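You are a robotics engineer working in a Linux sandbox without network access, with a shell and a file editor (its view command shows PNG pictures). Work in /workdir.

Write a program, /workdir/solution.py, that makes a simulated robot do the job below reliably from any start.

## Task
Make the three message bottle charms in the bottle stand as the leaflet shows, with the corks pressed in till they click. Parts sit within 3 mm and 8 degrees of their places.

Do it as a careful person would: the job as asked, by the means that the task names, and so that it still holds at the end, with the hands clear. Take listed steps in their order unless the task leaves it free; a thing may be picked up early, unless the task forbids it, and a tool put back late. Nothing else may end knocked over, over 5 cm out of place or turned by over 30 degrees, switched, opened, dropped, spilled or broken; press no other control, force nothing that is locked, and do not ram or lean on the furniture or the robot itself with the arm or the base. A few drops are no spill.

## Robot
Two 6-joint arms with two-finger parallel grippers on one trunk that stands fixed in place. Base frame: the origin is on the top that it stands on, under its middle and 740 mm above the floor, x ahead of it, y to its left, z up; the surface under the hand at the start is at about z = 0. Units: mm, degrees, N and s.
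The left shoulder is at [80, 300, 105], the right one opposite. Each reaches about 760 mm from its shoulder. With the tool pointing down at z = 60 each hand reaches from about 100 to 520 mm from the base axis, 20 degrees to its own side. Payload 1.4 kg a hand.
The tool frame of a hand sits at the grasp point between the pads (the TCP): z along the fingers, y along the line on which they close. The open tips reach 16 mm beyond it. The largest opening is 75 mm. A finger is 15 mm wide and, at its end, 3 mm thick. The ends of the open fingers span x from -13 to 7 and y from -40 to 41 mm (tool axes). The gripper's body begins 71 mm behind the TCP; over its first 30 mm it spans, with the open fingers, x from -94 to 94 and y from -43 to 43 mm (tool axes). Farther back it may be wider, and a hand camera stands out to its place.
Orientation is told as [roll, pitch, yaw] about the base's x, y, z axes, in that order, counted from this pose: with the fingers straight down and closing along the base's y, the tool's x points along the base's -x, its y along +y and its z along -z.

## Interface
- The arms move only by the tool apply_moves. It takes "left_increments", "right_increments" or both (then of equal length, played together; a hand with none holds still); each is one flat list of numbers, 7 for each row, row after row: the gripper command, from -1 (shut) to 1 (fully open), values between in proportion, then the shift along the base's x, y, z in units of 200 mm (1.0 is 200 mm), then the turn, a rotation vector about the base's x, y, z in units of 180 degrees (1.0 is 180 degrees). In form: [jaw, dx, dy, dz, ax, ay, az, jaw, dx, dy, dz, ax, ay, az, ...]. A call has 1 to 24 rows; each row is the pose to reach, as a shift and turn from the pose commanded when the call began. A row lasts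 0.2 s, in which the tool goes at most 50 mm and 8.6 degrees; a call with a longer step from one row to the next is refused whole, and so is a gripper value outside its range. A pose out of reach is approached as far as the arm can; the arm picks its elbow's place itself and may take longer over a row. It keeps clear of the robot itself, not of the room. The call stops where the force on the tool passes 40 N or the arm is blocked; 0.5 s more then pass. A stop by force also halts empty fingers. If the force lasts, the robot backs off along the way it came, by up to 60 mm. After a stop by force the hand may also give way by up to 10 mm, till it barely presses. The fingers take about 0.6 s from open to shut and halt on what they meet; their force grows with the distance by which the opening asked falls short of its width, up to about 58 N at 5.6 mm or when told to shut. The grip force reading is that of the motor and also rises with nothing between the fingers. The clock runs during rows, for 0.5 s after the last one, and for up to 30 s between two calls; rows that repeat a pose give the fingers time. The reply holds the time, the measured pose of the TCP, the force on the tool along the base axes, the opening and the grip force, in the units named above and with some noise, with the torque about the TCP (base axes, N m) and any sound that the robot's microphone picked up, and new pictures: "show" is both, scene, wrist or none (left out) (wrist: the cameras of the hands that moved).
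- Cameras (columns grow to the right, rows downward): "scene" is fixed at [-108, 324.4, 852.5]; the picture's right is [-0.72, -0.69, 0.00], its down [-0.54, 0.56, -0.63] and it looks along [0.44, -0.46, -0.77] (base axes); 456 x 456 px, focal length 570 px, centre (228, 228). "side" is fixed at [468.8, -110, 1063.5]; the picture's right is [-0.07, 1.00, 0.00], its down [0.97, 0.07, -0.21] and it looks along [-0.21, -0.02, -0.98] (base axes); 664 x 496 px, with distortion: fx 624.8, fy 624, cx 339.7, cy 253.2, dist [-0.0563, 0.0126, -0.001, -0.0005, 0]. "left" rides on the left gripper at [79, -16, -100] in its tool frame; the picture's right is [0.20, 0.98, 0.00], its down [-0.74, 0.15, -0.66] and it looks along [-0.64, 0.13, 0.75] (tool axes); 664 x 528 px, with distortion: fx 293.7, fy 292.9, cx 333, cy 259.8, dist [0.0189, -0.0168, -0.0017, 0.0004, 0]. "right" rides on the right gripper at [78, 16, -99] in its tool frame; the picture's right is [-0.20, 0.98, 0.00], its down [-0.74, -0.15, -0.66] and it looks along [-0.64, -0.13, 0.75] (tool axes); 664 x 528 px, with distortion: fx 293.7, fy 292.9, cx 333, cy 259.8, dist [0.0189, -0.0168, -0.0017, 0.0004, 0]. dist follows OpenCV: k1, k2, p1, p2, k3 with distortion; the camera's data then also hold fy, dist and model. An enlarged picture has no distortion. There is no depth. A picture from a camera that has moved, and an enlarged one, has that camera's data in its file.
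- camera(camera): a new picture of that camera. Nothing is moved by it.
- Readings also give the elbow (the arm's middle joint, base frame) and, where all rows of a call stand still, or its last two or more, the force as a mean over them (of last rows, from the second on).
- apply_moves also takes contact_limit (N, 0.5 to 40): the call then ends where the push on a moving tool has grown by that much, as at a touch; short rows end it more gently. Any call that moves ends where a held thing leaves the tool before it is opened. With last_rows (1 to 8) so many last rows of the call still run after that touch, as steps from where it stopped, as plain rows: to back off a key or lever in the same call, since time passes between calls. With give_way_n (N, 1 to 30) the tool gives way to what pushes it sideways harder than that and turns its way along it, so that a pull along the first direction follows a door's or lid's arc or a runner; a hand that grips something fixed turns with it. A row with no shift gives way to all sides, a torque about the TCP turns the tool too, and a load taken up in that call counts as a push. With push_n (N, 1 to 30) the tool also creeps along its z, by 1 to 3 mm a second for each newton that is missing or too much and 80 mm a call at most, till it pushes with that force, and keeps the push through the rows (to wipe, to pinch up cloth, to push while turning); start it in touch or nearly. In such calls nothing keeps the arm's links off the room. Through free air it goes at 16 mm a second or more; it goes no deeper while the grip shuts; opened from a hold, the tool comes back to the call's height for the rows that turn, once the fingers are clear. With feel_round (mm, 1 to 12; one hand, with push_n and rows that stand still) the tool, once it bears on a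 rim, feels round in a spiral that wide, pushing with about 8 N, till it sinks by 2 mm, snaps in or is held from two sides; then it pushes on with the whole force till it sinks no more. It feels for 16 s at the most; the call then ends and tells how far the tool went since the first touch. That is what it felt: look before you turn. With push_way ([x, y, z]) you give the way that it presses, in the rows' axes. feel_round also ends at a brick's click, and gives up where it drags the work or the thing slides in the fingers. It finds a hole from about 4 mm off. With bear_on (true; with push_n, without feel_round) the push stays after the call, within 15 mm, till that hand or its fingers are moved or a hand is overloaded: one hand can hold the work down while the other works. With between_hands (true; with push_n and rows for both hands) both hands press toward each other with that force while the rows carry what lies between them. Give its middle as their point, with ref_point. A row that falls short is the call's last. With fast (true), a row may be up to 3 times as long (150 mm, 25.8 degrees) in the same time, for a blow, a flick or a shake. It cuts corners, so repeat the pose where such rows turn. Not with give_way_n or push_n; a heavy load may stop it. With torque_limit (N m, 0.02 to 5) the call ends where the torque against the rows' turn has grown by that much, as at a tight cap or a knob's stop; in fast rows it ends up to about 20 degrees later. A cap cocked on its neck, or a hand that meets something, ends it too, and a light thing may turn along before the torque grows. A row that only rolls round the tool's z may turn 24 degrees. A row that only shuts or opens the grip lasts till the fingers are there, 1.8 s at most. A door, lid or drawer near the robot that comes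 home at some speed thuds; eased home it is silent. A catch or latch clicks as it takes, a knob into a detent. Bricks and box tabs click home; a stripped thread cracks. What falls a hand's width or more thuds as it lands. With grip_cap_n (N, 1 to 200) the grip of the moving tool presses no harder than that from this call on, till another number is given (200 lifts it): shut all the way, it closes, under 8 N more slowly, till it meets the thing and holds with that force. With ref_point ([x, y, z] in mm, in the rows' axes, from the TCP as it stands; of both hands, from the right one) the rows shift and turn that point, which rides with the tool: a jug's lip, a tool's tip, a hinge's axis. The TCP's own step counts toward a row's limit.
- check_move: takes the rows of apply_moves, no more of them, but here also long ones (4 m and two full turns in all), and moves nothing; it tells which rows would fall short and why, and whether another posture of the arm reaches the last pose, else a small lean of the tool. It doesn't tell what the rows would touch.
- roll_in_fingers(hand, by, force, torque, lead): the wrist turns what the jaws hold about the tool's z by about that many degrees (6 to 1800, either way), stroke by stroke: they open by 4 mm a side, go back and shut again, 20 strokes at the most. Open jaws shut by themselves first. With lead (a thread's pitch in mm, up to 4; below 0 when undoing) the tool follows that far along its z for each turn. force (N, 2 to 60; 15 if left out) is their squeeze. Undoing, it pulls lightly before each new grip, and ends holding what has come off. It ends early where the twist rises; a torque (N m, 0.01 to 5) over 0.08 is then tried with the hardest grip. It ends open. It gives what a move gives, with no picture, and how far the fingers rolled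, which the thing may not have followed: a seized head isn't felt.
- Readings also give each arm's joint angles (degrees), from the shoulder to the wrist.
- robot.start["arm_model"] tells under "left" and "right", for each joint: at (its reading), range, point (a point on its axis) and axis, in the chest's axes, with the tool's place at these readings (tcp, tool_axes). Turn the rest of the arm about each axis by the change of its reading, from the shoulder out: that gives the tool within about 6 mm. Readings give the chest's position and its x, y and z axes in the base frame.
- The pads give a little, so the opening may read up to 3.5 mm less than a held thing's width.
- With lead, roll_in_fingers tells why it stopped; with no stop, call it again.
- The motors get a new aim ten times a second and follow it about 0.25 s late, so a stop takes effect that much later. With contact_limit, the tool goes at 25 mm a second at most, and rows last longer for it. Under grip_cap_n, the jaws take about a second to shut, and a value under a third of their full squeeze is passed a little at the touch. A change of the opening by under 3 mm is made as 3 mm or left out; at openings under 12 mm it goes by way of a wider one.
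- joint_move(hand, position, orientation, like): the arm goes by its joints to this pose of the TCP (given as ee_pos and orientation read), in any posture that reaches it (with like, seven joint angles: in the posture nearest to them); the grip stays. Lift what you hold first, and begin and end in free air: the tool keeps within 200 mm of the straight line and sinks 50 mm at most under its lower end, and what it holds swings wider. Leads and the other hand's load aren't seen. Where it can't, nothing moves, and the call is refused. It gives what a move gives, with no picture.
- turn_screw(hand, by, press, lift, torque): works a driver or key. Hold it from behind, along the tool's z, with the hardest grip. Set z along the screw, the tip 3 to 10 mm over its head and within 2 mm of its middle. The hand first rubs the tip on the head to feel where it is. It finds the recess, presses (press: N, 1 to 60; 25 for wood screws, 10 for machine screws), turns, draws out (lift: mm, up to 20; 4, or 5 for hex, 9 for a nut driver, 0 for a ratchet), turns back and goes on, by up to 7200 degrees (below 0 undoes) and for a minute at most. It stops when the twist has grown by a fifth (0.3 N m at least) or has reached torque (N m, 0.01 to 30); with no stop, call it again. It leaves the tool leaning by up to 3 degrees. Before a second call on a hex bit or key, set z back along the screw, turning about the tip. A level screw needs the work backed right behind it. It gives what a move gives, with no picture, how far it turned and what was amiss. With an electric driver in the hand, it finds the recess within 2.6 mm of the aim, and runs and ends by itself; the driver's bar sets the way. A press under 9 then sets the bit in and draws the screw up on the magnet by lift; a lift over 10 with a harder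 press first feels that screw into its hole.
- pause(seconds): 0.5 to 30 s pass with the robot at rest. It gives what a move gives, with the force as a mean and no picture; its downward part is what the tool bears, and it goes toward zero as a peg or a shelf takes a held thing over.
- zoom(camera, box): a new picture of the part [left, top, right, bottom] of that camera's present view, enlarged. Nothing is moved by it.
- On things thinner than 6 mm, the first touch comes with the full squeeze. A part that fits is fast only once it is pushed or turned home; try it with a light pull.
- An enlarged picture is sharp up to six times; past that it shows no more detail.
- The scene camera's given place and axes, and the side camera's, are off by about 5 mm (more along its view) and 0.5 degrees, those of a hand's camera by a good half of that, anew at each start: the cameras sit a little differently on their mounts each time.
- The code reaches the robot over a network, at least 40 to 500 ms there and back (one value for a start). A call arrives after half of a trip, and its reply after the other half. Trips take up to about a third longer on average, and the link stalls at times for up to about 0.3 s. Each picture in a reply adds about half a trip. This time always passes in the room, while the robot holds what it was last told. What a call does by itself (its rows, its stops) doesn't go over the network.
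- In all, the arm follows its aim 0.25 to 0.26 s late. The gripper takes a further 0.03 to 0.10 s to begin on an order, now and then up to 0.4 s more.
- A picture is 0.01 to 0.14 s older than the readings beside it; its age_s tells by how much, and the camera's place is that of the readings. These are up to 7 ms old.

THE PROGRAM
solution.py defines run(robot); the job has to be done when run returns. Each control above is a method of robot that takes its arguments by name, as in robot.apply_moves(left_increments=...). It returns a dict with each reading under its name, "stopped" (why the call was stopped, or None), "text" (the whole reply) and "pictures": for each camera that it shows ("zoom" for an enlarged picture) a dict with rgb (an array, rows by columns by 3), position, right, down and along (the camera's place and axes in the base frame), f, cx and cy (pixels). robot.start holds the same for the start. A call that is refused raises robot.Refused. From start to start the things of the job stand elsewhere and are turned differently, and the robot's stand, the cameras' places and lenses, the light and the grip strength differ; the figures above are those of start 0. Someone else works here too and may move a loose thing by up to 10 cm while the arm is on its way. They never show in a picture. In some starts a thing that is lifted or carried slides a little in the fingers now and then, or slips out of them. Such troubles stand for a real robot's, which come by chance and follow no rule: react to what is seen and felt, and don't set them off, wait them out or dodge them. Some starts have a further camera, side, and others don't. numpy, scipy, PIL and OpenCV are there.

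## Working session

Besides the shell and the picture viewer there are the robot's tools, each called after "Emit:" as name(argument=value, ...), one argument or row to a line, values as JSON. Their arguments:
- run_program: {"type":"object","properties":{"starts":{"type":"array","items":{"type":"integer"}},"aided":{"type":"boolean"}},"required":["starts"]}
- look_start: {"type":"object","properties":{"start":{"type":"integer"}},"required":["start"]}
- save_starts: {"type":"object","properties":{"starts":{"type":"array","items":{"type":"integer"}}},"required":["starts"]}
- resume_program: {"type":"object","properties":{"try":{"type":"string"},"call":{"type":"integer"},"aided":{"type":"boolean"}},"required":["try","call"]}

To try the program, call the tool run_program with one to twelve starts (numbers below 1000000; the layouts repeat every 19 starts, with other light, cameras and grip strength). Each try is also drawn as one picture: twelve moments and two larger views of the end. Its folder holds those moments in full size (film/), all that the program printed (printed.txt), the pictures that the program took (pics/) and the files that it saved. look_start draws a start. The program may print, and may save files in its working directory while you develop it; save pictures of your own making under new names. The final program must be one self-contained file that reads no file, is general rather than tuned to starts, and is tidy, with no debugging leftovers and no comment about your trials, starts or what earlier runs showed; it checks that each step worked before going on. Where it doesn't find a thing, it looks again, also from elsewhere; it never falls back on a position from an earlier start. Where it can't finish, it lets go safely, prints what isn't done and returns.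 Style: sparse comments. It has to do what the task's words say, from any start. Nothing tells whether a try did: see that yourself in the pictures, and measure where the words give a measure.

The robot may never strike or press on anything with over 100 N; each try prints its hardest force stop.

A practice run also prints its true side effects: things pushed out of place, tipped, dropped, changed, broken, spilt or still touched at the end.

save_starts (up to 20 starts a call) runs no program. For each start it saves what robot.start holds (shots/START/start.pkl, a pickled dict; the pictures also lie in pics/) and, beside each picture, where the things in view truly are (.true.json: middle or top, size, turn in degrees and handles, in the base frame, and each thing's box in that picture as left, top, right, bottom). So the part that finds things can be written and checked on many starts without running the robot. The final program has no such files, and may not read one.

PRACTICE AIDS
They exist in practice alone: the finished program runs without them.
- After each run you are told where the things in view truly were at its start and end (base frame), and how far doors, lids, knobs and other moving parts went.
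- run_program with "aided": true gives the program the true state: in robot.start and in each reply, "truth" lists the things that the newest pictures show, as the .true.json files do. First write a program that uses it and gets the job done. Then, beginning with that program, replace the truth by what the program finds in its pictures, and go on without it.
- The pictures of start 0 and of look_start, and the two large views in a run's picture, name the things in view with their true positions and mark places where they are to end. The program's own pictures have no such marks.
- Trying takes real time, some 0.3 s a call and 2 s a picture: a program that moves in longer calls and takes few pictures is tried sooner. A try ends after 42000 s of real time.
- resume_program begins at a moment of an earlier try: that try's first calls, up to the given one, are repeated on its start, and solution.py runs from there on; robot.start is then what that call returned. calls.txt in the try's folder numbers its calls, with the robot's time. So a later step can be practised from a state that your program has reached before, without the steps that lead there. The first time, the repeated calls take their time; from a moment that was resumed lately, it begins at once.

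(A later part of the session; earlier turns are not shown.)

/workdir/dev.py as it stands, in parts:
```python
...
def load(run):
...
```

```bash
cd /workdir; cat src/x_dev.py src/x_exp.py dev.py fake.py build.sh t15.py; cat tab.py
```

```text
import pickle, time, traceback
np.set_printoptions(precision=2, suppress=True, linewidth=200)
DEV = dict(views=[], robot=None, n=0, k=-1, things=[])
LOGF = open('log.txt', 'w')
def say(*a):
    print('[%d]' % DEV['n'], *a, file=LOGF, flush=True)
def note_truth(truth):
    if isinstance(truth, dict): truth = truth.get('things') or sum([v.get('things', v) if isinstance(v, dict) else v for v in truth.values()], [])
    DEV['truth'] = truth
    for t in truth:
        many = t['name'] in ('charm bottle', 'cork stopper')
        DEV['things'] = [o for o in DEV['things'] if o['name'] != t['name'] or (many and norm(np.subtract(o['centre'], t['centre'])) > 15)] + [t]
class Spy:
    def __init__(s, robot):
        s._r = robot; s.start = robot.start; s.Refused = robot.Refused
        if robot.start.get('truth'): note_truth(robot.start['truth'])
    def __getattr__(s, name):
        f = getattr(s._r, name)
        def call(**kw):
            r = f(**kw); DEV['n'] += 1
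            if r.get('pictures'): DEV['pic'] = list(r['pictures'].values())[0]; DEV['k'] += len(r['pictures'])
            if r.get('truth'): note_truth(r['truth'])
            if r.get('stopped'): say('STOP', r['stopped'])
            for l in r['text'].split('\n'):
                if 'sound' in l.lower() or 'click' in l.lower(): say('TEXT', l)
            return r
        return call
def keep(view, arm, tag):
    DEV['views'].append(dict(n=DEV['n'], k=DEV['k'], things=list(DEV['things']), leaflet=DEV.get('leaflet'), tag=tag, hand=arm.hand, pic={k: v for k, v in DEV['pic'].items() if k != 'rgb'}, T=view.T.copy(), lens=arm.lens,
        opening=arm.opening, places=arm.estimate.places(), truth=DEV.get('truth'), q=arm.q.copy(), tool=arm.tool))
_look, _enlarge = Cell.look, Arm.enlarge
def look(self, arm):
    before = arm.tool @ arm.lens; DEV['leaflet'] = self.leaflet
    v = _look(self, arm); keep(v, arm, 'wide')
    say('look', arm.hand, arm.q.round(), v.matched, 'inno', np.array(gap(before, v.T)))
    return v
def enlarge(self, wide, pts, most=6.0):
    v = _enlarge(self, wide, pts, most); keep(v, self, 'zoom'); return v
Cell.look, Arm.enlarge = look, enlarge
def finish():
    pickle.dump(DEV['views'], open('views.pkl', 'wb'))

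def gauge(cell):
    A=[];B=[]
    for t in DEV['things']:
        for n in RACKS:
            if n.split()[0] in t['name'] and n.split()[-1] in t['name'] and (n=='stand')==('stand' in t['name']):
                A.append(t['centre'][:2]); B.append(cell.estimate[n][:2])
    A,B=np.array(A),np.array(B); a,b=A-A.mean(0),B-B.mean(0)
    th=np.degrees(np.arctan2((a[:,0]*b[:,1]-a[:,1]*b[:,0]).sum(),(a*b).sum()))
    return flat(*B.mean(0),th)@flat(*-A.mean(0),0)
def run(robot):
    robot=Spy(robot)
    try:
        cell=Cell(robot); cell.map_room(); E=cell.estimate
        R,L=cell.arms['right'],cell.arms['left']
        G=gauge(cell); say(G)
        class Blob:
            def __init__(s,p): s.T=shift(p)
            def distance(s,pts): return norm(pts-s.T[:3,3])-40
        cell.parts=[Blob(move(G,t['centre'])) for t in DEV['things'] if t['name'] in('charm bottle','cork stopper') or 'scroll' in t['name']]
        sx,sy=E['stand'][:2]
        done={}
        for arm,ts in((R,[(40,-300),(100,-120),(100,100)]),(L,[(60,200),(130,380)])):
            for dx,dy in ts:
                p=np.array([sx+dx,sy+dy,10]); w=cell.look_at(arm,p,330,slant=30)
                if w is None: continue
                DEV['views'][-1]['tag']='survey'
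                for t in list(DEV['things']):
                    p=move(G,t['centre']); key=str(t['centre'])
                    if t['name'].split()[-1] in('bottle','stopper','scroll','pearl') and key not in done and w.sees(w.pixels(p[None]),25)[0] and norm(p-w.eye)<450:
                        done[key]=1; arm.enlarge(w,p+grid([-45,45],[-45,45],[0])); DEV['views'][-1].update(tag='part',thing=t)
            for t in list(DEV['things']):
                p=move(G,t['centre'])
                if (t['name'] in('charm bottle','cork stopper') or (t['name'].split()[0]=='blue' and t['tilt']>20)) and (p[1]<-30)==(arm is R):
                    for slant in (15,40):
                        w=cell.look_at(arm,p,180,slant=slant,unlike=[arm.q])
                        if w is not None: arm.enlarge(w,p+grid([-32,32],[-32,32],[0])); DEV['views'][-1].update(tag='close',thing=t)
            cell.park(arm)
        for v in DEV['views']: v['G']=G
    except Exception:
        say(traceback.format_exc()); print('CRASH')
    finish()
# loads the library part of the program and a run's saved views
import pickle,glob,json,os,sys,time
import numpy as np,cv2
from mont import mont
for f in sorted(glob.glob('/workdir/src/[a-w]_*.py')): exec(compile(open(f).read(),f,'exec'))
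np.set_printoptions(precision=2,suppress=True,linewidth=200)
def load(run):
    V=pickle.load(open(f'/workdir/runs/{run}/views.pkl','rb'))
    files=[f for f in sorted(glob.glob(f'/workdir/runs/{run}/pics/*.png')) if not os.path.basename(f).startswith('000')]
    for k,d in enumerate(V):
        d['file']=files[d.get('k',k)]
    if 'gains' not in V[0]:
        for hand in ('left','right'):
            g=tint(V,hand)
            for d in V:
                if d['hand']==hand: d['gains']=g
    return V
def tint(V,hand):
    out=[]
    for d in V:
        if d['hand']==hand and d['tag']=='wide' and len(out)<1000:
            v=view_of(d)
            for n,P in d['places'].items():
                if n!='stand':
                    uv=v.pixels(move(P,grid(np.arange(-100,100,10),[-110,-90,0,10,110],[8]))); c=sample(v.rgb,uv)[v.sees(uv)]
                    out+=list(c[:,1:2]/c)
    return np.median(out,0)
def draw(v,part,T,size=200,half=None):
    half=half or part.reach+6
    p=Patch(v,T[:3,3],half,size/2/half); im=bgr(p); im=np.clip(im*(130/max(np.median(im),40)),0,255).astype(np.uint8)
    own,uv,n,w=part_edges(p,T,part.kind)
    for a in uv: cv2.circle(im,tuple(np.round(a*8).astype(int).tolist()),5,(0,0,255),-1,cv2.LINE_AA,3)
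    return im[:size,:size].copy()
def label(im,*lines):
    for k,l in enumerate(lines): cv2.putText(im,l,(2,12+13*k),0,.42,(0,0,0),3); cv2.putText(im,l,(2,12+13*k),0,.42,(255,255,255),1)
    return im
def view_of(d):
    rgb=cv2.imread(d['file'])[...,::-1]
    v=View(dict(d['pic'],rgb=rgb)); v.T=d['T']; v.gains=np.float32(d.get('gains',(1,1,1)))
    for s in fingers(d['opening'])+BODY: v.hide(move(v.T@inv(d['lens']),s),1)
    return v
def bgr(v): return np.clip(v.rgb[...,::-1],0,255).astype(np.uint8).copy()
def hull(im,v,pts,col,sc=1):
    uv=(v.pixels(pts)+0.5)*sc-0.5
    cv2.polylines(im,[cv2.convexHull(np.round(uv*8).astype(np.int32))],True,col,1,cv2.LINE_AA,3)
# a kinematic stand-in for the robot, to catch slips in the code before a real try
import pickle,sys,os,time
os.makedirs('/tmp/fk',exist_ok=True); src=open('/workdir/solution.py').read(); st=pickle.load(open('/workdir/shots/1/start.pkl','rb')); os.chdir('/tmp/fk')
exec(src)
class Fake:
    Refused=KeyError
    def __init__(s): s.start=st; s.r=dict(st); s.T={h:read_pose(st,h) for h in('left','right')}; s.M={h:inv(s.T[h])@View(st['pictures'][h]).told for h in s.T}
    def apply_moves(s,**kw):
        for h in s.T:
            if h+'_increments' in kw:
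                rows=np.reshape(kw[h+'_increments'],(-1,7)); assert len(rows)<=24 and np.isfinite(rows).all()
                P=[s.T[h]]+[pose(rot(r[4:]*180)@s.T[h][:3,:3],s.T[h][:3,3]+r[1:4]*200) for r in rows]
                assert all(a<=50 and b<=8.6 for a,b in map(gap,P,P[1:]))
                s.T[h]=P[-1]; s.r[h+'_ee_pos']=list(P[-1][:3,3]); s.r[h+'_orientation']=Rotation.from_matrix(P[-1][:3,:3]@DOWN).as_euler('xyz',degrees=True); s.r[h+'_gripper_width']=(rows[-1,0]+1)*37.5
        return dict(s.r,pictures={})
    def camera(s,camera):
        p=dict(st['pictures'][camera]); C=s.T[camera]@s.M[camera]; p.update(position=C[:3,3],right=C[:3,0],down=C[:3,1],along=C[:3,2]); return dict(text='',stopped=None,pictures={camera:p})
    def zoom(s,camera,box): return dict(text='',stopped=None,pictures={'zoom':s.camera(camera)['pictures'][camera]})
t=time.time(); run(Fake()); print(open('log.txt').read()[-3000:],time.time()-t)
#!/bin/bash
# usage: build.sh [extra src names]
cd /workdir; cat src/[a-w]_*.py $(for n in "$@"; do echo src/$n.py; done) > solution.py; python3 -m py_compile solution.py
from t13 import *
runs='009_start29 009_start30 009_start37 009_start26 009_start33 009_start34'.split()
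ims=[]
for run in runs:
    V=load(run); things=V[-1]['things']; G=V[-1]['G']; hits={}; false=[]
    for d in V:
        if d['tag']=='survey':
            v=view_of(d); v.hide(move(d['leaflet'],grid([-212,212],[0],[0])[:,None]+np.array([[0,12,24],[0,134,265],[0,193,0]])).reshape(-1,3),2)
            t0=time.time(); F=spot(v,['bottle','cork',*CHROMA]); t0=time.time()-t0; im=bgr(v)
            for s,look,p,dr in F:
                hit=None
                for t in things:
                    k,c=kind_of(t)
                    if (c or k)==look:
                        q=move(G,t['centre'])+(EZ*29 if dr is EZ else 0)
                        e=norm(np.cross(unit(p-v.eye),q-v.eye))
                        if e<15: hit=t; hits.setdefault((look,t['centre'][0]),[]).append(f"{s:.2f}{'r' if dr is EZ else ''}/{e:.0f}")
                if not hit:
                    false.append(f"{look}{'r' if dr is EZ else ''} {s:.2f}"); u=tuple(v.pixels(p[None])[0].astype(int).tolist()); cv2.circle(im,u,12,(0,0,255),2); cv2.putText(im,look,u,0,.6,(255,0,0),2)
            ims.append(cv2.resize(im,None,fx=.5,fy=.5,interpolation=cv2.INTER_AREA))
    print(run,t0,'\n  ','; '.join(f"{(c or k)} {t['centre'][0]:.0f}: {' '.join(hits.get((c or k,t['centre'][0]),['MISS']))}" for t in things for k,c in [kind_of(t)] if (c or k) in ['bottle','cork',*CHROMA]),'\n   false',false)
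mont(ims,6,'v/a.png')
import json,glob,pickle
for s in range(19):
    T={}
    for f in glob.glob(f'shots/{s}/pics/*.true.json'):
        for t in json.load(open(f))['things']:
            T[(t['name'],tuple(t['centre']))]=t
    st=pickle.load(open(f'shots/{s}/start.pkl','rb'))
    print('---',s,list(st['pictures']),st['left_ee_pos'],st['right_ee_pos'])
    print('; '.join(f"{k[0].replace(' glass','').replace(' paper','').replace('charm ','').replace(' stopper','')} {[int(a) for a in k[1]]} y{T[k].get('yaw',0):.0f} t{T[k].get('tilt')}" if 'pearl' not in k[0] else f"{k[0].split()[0]} {[int(a) for a in k[1]]}" for k in sorted(T)))
```

```bash
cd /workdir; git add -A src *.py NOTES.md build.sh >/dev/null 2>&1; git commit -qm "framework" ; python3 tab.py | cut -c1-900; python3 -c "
import json
print(json.dumps(json.load(open('shots/1/pics/000_scene.true.json')))[:3500])"
```

```text
--- 0 ['scene', 'right', 'left', 'side'] [397.4, 297.3, 112.4] [276.1, -456.5, 118.0]
black [309, -438, 18]; blue scroll [360, -462, 23] y-90 t0; bottle [331, 110, 37] y0 t0; bottle [331, 181, 37] y-79 t0; bottle [416, 93, 37] y-47 t0; cork [321, -46, 18] y30 t90; cork [391, -34, 18] y21 t90; cork [410, 163, 18] y0 t90; floral fabric [387, 330, 24] y0 tNone; green scroll [477, -412, 23] y-156 t0; pink [470, -383, 15]; purple scroll [419, -487, 23] y-90 t0; red scroll [373, -517, 23] y-116 t0; scroll board [359, -462, 9] y-90 t0; teal [389, -444, 15]; yellow [403, -343, 15]
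--- 1 ['scene', 'right', 'left', 'side'] [397.1, 297.5, 110.8] [397.5, -297.4, 119.3]
black [307, -427, 18]; blue scroll [459, -435, 23] y66 t0; bottle stand [317, -197, 11] y-90 t0; bottle [326, 144, 37] y7 t0; bottle [341, 29, 37] y99 t0; bottle [451, -36, 37] y164 t0; cork [378, 66, 18] y-178 t90; cork [404, 143, 18] y-83 t90; cork [476, 215, 10] y-91 t90; floral fabric [387, 330, 23] y0 tNone; green scroll [388, -456, 23] y-97 t0; pink [363, -413, 15]; red scroll [467, -375, 23] y155 t0; scroll board [357, -452, 9] y-90 t0; teal [389, -365, 15]; yellow [349, -319, 7]
--- 2 ['scene', 'right', 'left', 'side'] [395.2, 297.0, 114.1] [262.4, -474.4, 119.8]
black [303, -430, 18]; blue scroll [372, -457, 23] y-111 t0; bottle [326, 74, 37] y-165 t0; bottle [344, -77, 29] y-30 t0; bottle [395, 163, 37] y124 t0; cork [316, 160, 18] y-78 t90; cork [442, 5, 18] y-48 t90; cork [527, 93, 10] y157 t90; floral fabric [387, 330, 24] y0 tNone; green scroll [463, -318, 15] y128 t0; pink [342, -504, 15]; purple scroll [413, -479, 23] y-89 t0; red scroll [459, -378, 23] y135 t0; scroll board [353, -455, 9] y-89 t0; teal [441, -563, 15]; yellow [449, -421, 15]
--- 3 ['scene', 'right', 'left', 'side'] [398.0, 296.9, 113.3] [398.1, -297.4, 120.2]
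blue scroll [334, -604, 23] y-9 t0; bottle leaflet [578, -278, 133] y-91 t0; bottle stand [267, -247, 11] y-90 t0; bottle [303, -101, 37] y3 t0; bottle [375, 143, 29] y99 t0; bottle [406, 96, 37] y16 t0; cork [252, -97, 18] y3 t90; cork [323, 118, 18] y-52 t90; cork [454, 86, 10] y45 t90; floral fabric [337, 280, 24] y0 tNone; green scroll [409, -405, 23] y-129 t0; pink [311, -494, 15]; purple scroll [373, -537, 23] y-82 t0; red scroll [400, -469, 23] y-69 t0; teal [293, -405, 15]; yellow [417, -532, 15]
--- 4 ['scene', 'right', 'left', 'side'] [397.6, 296.8, 112.6] [397.8, -296.9, 119.6]
black [310, -445, 18]; blue scroll [340, -400, 23] y4 t0; bottle leaflet [624, -231, 133] y-92 t0; bottle stand [317, -197, 11] y-90 t0; bottle [294, -38, 37] y78 t0; bottle [313, 160, 37] y76 t0; bottle [366, 124, 37] y-101 t0; cork [347, 32, 18] y-150 t90; cork [470, 87, 18] y-85 t90; cork [476, -9, 18] y-70 t90; floral fabric [387, 330, 24] y0 tNone; green scroll [323, -571, 23] y61 t0; pink [349, -505, 15]; red scroll [361, -360, 23] y-134 t0; scroll board [356, -477, 9] y-99 t0; yellow [450, -580, 15]
--- 5 ['scene', 'right', 'left', 'side'] [398.7, 296.8, 118.2] [210.4, -515.8, 120.1]
black [222, -535, 18]; blue scroll [377, -558, 23] y-45 t0; bottle [240, -113, 37] y86 t0; bottle [349, -51, 37] y87 t0; bottle [396, 0, 10] y86 t90; cork [239, 119, 10] y-96 t90; cork [268, -153, 18] y166 t90; cork [335, 2, 18] y-62 t90; floral fabric [287, 230, 24] y0 tNone; green scroll [247, -417, 15] y69 t0; pink [395, -498, 15]; purple scroll [332, -584, 23] y-90 t0; red scroll [393, -615, 23] y12 t0; scroll board [272, -560, 9] y-90 t0; teal [390, -663, 15]; yellow [325, -677, 15]
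--- 6 ['scene', 'right', 'left', 'side'] [397.9, 296.7, 114.1] [397.9, -297.3, 121.1]
blue scroll [264, -578, 23] y-159 t0; bottle leaflet [528, -257, 133] y-91 t0; bottle stand [217, -197, 11] y-90 t0; bottle [231, -76, 37] y50 t0; bottle [265, -27, 37] y-180 t0; bottle [387, 68, 37] y126 t0; cork [257, 140, 18] y-161 t90; cork [302, 146, 18] y-93 t90; cork [350, 202, 10] y87 t90; floral fabric [287, 330, 24] y0 tNone; green scroll [346, -479, 23] y-160 t0; pink [372, -318, 7]; purple scroll [317, -492, 23] y-91 t0; red scroll [242, -501, 23] y-178 t0; teal [224, -361, 15]; yellow [363, -383, 15]
--- 7 ['scene', 'right', 'left', 'side'] [396.9, 296.8, 112.3] [279.8, -452.0, 118.6]
black [313, -425, 18]; blue scroll [447, -569, 23] y73 t0; bottle [348, 167, 37] y72 t0; bottle [382, 68, 37] y52 t0; bottle [405, 175, 37] y161 t0; cork [468, 203, 14] y66 t0; cork [472, -11, 18] y-131 t90; cork [482, 84, 18] y-129 t90; floral fabric [387, 330, 24] y0 tNone; green scroll [351, -379, 23] y158 t0; pink [448, -476, 15]; purple scroll [419, -481, 23] y-93 t0; red scroll [302, -540, 23] y156 t0; scroll board [361, -453, 9] y-93 t0; teal [450, -422, 15]; yellow [355, -550, 15]
--- 8 ['scene', 'right', 'left', 'side'] [397.3, 296.9, 123.8] [397.6, -297.3, 120.9]
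black [307, -427, 18]; blue scroll [450, -416, 23] y-54 t0; bottle stand [317, -197, 11] y-90 t0; bottle [353, 33, 37] y103 t0; bottle [368, 173, 37] y60 t0; bottle [532, 105, 10] y84 t90; cork [316, -43, 18] y-93 t90; cork [370, -37, 18] y35 t90; cork [478, 21, 18] y164 t90; floral fabric [387, 330, 24] y0 tNone; green scroll [499, -581, 15] y-15 t0; pink [464, -457, 15]; red scroll [446, -362, 23] y32 t0; scroll board [357, -452, 9] y-90 t0; teal [486, -370, 15]; yellow [442, -319, 7]
--- 9 ['scene', 'right', 'left', 'side'] [397.0, 296.7, 113.4] [398.3, -297.5, 120.2]
blue scroll [388, -671, 23] y153 t0; bottle leaflet [527, -297, 133] y-90 t0; bottle stand [217, -297, 11] y-90 t0; bottle [246, 91, 37] y58 t0; bottle [317, -175, 29] y-131 t0; bottle [375, -175, 29] y145 t0; cork [238, 37, 18] y96 t90; cork [341, -59, 18] y138 t90; cork [345, 12, 18] y-64 t90; floral fabric [287, 230, 24] y0 tNone; green scroll [271, -663, 23] y152 t0; pink [376, -594, 15]; red scroll [295, -461, 23] y12 t0; scroll board [274, -557, 9] y-90 t0; teal [297, -615, 15]; yellow [312, -672, 15]
--- 10 ['scene', 'right', 'left', 'side'] [397.1, 296.9, 105.0] [211.7, -517.1, 120.4]
black [257, -527, 18]; blue scroll [316, -445, 23] y-24 t0; bottle [321, 33, 37] y167 t0; bottle [454, -75, 22] y78 t62; bottle [471, -46, 10] y79 t90; cork [263, -139, 18] y26 t90; cork [419, -13, 18] y-53 t90; cork [465, -197, 10] y137 t90; floral fabric [337, 230, 24] y0 tNone; green scroll [447, -674, 15] y30 t0; pink [399, -593, 15]; purple scroll [367, -577, 23] y-90 t0; red scroll [309, -569, 23] y143 t0; scroll board [307, -552, 9] y-90 t0; teal [268, -447, 15]; yellow [316, -485, 15]
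--- 11 ['scene', 'right', 'left', 'side'] [397.6, 297.0, 107.8] [163.4, -538.2, 118.9]
black [257, -527, 18]; blue scroll [410, -665, 23] y-50 t0; bottle [296, -5, 37] y36 t0; bottle [306, 77, 37] y47 t0; bottle [383, 91, 29] y73 t0; cork [255, -143, 18] y89 t90; cork [368, -151, 18] y-15 t90; cork [458, -146, 11] y-27 t139; floral fabric [337, 230, 24] y0 tNone; green scroll [450, -518, 15] y24 t0; pink [444, -646, 7]; purple scroll [367, -577, 23] y-90 t0; red scroll [383, -434, 23] y-78 t0; scroll board [307, -552, 9] y-90 t0; teal [338, -583, 15]; yellow [305, -559, 15]
--- 12 ['scene', 'right', 'left', 'side'] [397.1, 297.1, 112.6] [263.5, -471.8, 118.5]
black [299, -419, 18]; blue scroll [331, -385, 23] y23 t0; bottle [325, -50, 37] y-59 t0; bottle [433, -44, 37] y-27 t0; bottle [522, 102, 10] y86 t90; cork [355, 144, 18] y-53 t90; cork [418, 179, 18] y-114 t90; cork [462, 77, 18] y-99 t90; floral fabric [387, 330, 24] y0 tNone; green scroll [337, -347, 23] y-164 t0; pink [352, -471, 15]; purple scroll [408, -470, 23] y-91 t0; red scroll [435, -473, 23] y-140 t0; scroll board [348, -444, 9] y-91 t0; teal [418, -553, 15]; yellow [493, -501, 7]
--- 13 ['scene', 'right', 'left', 'side'] [398.2, 296.9, 122.3] [397.7, -297.0, 120.4]
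blue scroll [271, -566, 23] y58 t0; bottle leaflet [521, -321, 133] y-91 t0; bottle stand [217, -247, 11] y-90 t0; bottle [262, 120, 37] y-113 t0; bottle [382, 181, 10] y179 t89; bottle [420, -13, 10] y89 t90; cork [209, 125, 18] y39 t90; cork [402, 86, 10] y-101 t90; cork [466, -57, 10] y8 t90; floral fabric [288, 280, 22] y0 tNone; green scroll [225, -415, 23] y165 t0; pink [223, -369, 7]; purple scroll [317, -527, 23] y-90 t0; red scroll [237, -494, 23] y-18 t0; teal [240, -571, 15]; yellow [288, -461, 15]
--- 14 ['scene', 'right', 'left', 'side'] [397.0, 297.1, 113.6] [204.3, -520.7, 120.6]
black [207, -527, 18]; blue scroll [289, -589, 23] y-18 t0; bottle [349, 136, 10] y169 t90; bottle [374, -101, 37] y17 t0; bottle [417, -26, 10] y-88 t90; cork [238, -203, 10] y-91 t90; cork [340, -233, 10] y-78 t90; cork [459, 58, 10] y10 t90; floral fabric [287, 230, 23] y0 tNone; green scroll [351, -513, 23] y6 t0; pink [192, -452, 15]; purple scroll [317, -577, 23] y-90 t0; red scroll [379, -535, 23] y-84 t0; scroll board [257, -552, 9] y-90 t0; teal [257, -485, 15]; yellow [347, -644, 15]
--- 15 ['scene', 'right', 'left', 'side'] [397.7, 296.6, 123.8] [397.4, -296.9, 121.1]
black [307, -427, 18]; blue scroll [394, -313, 6] y0 t90; bottle stand [317, -197, 11] y-90 t0; bottle [329, 154, 37] y102 t0; bottle [339, 20, 37] y148 t0; bottle [518, 112, 10] y90 t90; cork [345, 85, 18] y-120 t90; cork [483, 138, 10] y112 t90; cork [496, 45, 10] y26 t90; floral fabric [387, 330, 24] y0 tNone; green scroll [370, -379, 23] y45 t0; pink [398, -587, 7]; red scroll [329, -344, 23] y-27 t0; scroll board [357, -452, 9] y-90 t0; teal [454, -404, 15]; yellow [372, -505, 15]
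--- 16 ['scene', 'right', 'left', 'side'] [396.1, 297.3, 113.7] [277.2, -456.2, 119.3]
black [293, -407, 18]; blue scroll [324, -487, 23] y-176 t0; bottle board [363, 47, 10] y-91 t0; bottle [320, 192, 29] y-21 t0; bottle [328, -59, 37] y165 t0; bottle [539, 150, 10] y-89 t90; cork [382, -10, 18] y129 t90; cork [472, 77, 18] y-1 t90; cork [539, 78, 10] y-136 t90; floral fabric [387, 330, 24] y0 tNone; green scroll [346, -390, 23] y-26 t0; pink [354, -515, 15]; purple scroll [404, -455, 23] y-89 t0; red scroll [467, -339, 23] y36 t0; scroll board [343, -431, 9] y-89 t0; teal [433, -525, 15]
--- 17 ['scene', 'right', 'left', 'side'] [396.8, 297.0, 112.4] [249.2, -485.9, 118.5]
black [307, -427, 18]; blue scroll [478, -372, 23] y0 t0; bottle [455, 70, 37] y-106 t0; bottle [456, -15, 37] y95 t0; bottle [500, -47, 10] y90 t90; cork [335, -62, 18] y96 t90; cork [350, 33, 18] y39 t90; cork [414, -74, 18] y-145 t90; floral fabric [387, 330, 24] y0 tNone; green scroll [386, -621, 15] y116 t0; pink [449, -587, 7]; purple scroll [417, -477, 23] y-90 t0; red scroll [496, -477, 15] y129 t0; scroll board [357, -452, 9] y-90 t0; teal [367, -351, 15]; yellow [466, -548, 15]
--- 18 ['scene', 'right', 'left', 'side'] [396.8, 297.0, 107.8] [398.6, -296.9, 118.6]
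blue scroll [393, -374, 15] y6 t0; bottle leaflet [523, -307, 133] y-92 t0; bottle stand [217, -247, 11] y-90 t0; bottle [274, -93, 37] y88 t0; bottle [335, -146, 10] y178 t90; bottle [382, 102, 10] y-100 t90; cork [205, -96, 18] y90 t90; cork [235, -18, 18] y19 t90; cork [359, 55, 11] y4 t112; floral fabric [287, 280, 24] y0 tNone; green scroll [375, -635, 15] y-71 t0; pink [202, -394, 15]; purple scroll [317, -527, 23] y-90 t0; red scroll [319, -636, 15] y142 t0; teal [238, -637, 7]; yellow [255, -569, 15]
{"time_s": 0.0, "things": [{"name": "charm bottle", "centre": [451.0, -36.0, 37.0], "size": [20.0, 20.0, 58.0], "yaw": 164.0, "tilt": 0, "foot_top_z": [8.0, 66.0], "box": [296, 225, 309, 247]}, {"name": "pink glass pearl", "centre": [363.0, -413.0, 15.0], "size": [13.0, 13.0, 13.0], "yaw": -123.0, "tilt": 0, "foot_top_z": [8.0, 21.0], "box": [167, 366, 174, 373]}, {"name": "blue paper scroll", "centre": [459.0, -435.0, 23.0], "size": [12.0, 12.0, 30.0], "yaw": 66.0, "tilt": 0, "foot_top_z": [8.0, 38.0], "box": [204, 401, 211, 412]}, {"name": "charm bottle", "centre": [326.0, 144.0, 37.0], "size": [20.0, 20.0, 58.0], "yaw": 7.0, "tilt": 0, "foot_top_z": [8.0, 66.0], "box": [282, 150, 293, 171]}, {"name": "yellow glass pearl", "centre": [349.0, -319.0, 7.0], "size": [13.0, 13.0, 13.0], "yaw": 35.0, "tilt": 0, "foot_top_z": [0.0, 13.0], "box": [189, 323, 195, 329]}, {"name": "green paper scroll", "centre": [388.0, -456.0, 23.0], "size": [12.0, 12.0, 30.0], "yaw": -97.0, "tilt": 0, "foot_top_z": [8.0, 38.0], "box": [163, 391, 172, 402]}, {"name": "charm bottle", "centre": [341.0, 29.0, 37.0], "size": [20.0, 20.0, 58.0], "yaw": 99.0, "tilt": 0, "foot_top_z": [8.0, 66.0], "box": [266, 184, 277, 205]}, {"name": "teal glass pearl", "centre": [389.0, -365.0, 15.0], "size": [13.0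, 13.0, 13.0], "yaw": -63.0, "tilt": 0, "foot_top_z": [8.0, 21.0], "box": [193, 351, 200, 358]}, {"name": "red paper scroll", "centre": [467.0, -375.0, 23.0], "size": [12.0, 12.0, 30.0], "yaw": 155.0, "tilt": 0, "foot_top_z": [8.0, 38.0], "box": [225, 374, 232, 385]}, {"name": "cork stopper", "centre": [476.0, 215.0, 10.0], "size": [20.0, 20.0, 27.0], "yaw": -91.0, "tilt": 90, "foot_top_z": [-3.0, 23.0], "box": [347, 168, 359, 177]}, {"name": "cork stopper", "centre": [404.0, 143.0, 18.0], "size": [20.0, 20.0, 27.0], "yaw": -83.0, "tilt": 90, "foot_top_z": [7.0, 29.0], "box": [310, 174, 322, 183]}, {"name": "cork stopper", "centre": [378.0, 66.0, 18.0], "size": [20.0, 20.0, 27.0], "yaw": -178.0, "tilt": 90, "foot_top_z": [6.0, 29.0], "box": [287, 190, 297, 201]}, {"name": "floral fabric", "centre": [387.0, 330.0, 23.0], "corners": [[256.0, 338.0, 0.0], [459.0, 222.0, 14.0], [530.0, 253.0, 32.0], [320.0, 420.0, 5.0]], "top_z": 66.0, "own_corners": [[320.0, 420.0, 5.0], [261.0, 324.0, 0.0], [400.0, 241.0, 26.0], [513.0, 247.0, 2.0]], "lies_open": 0.23, "box": [294, 100, 382, 172]}, {"name": "bottle stand", "centre": [317.0, -197.0, 11.0], "size": [168.0, 60.0, 22.0], "yaw": -90.0, "tilt": 0, "foot_top_z": [0.0, 22.0], "box": [177, 241, 235, 311]}, {"name": "black glass pearl", "centre": [307.0, -427.0, 18.0], "size": [13.0, 13.0, 13.0], "yaw": -90.0, "tilt": 0, "foot_top_z": [11.0, 24.0], "box": [138, 357, 145, 364]}, {"name": "scroll board", "centre": [357.0, -452.0, 9.0], "size": [240.0, 260.0, 18.0], "yaw": -90.0, "tilt": 0, "foot_top_z": [0.0, 18.0], "box": [58, 303, 249, 456]}]}bash: git: command not found
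```

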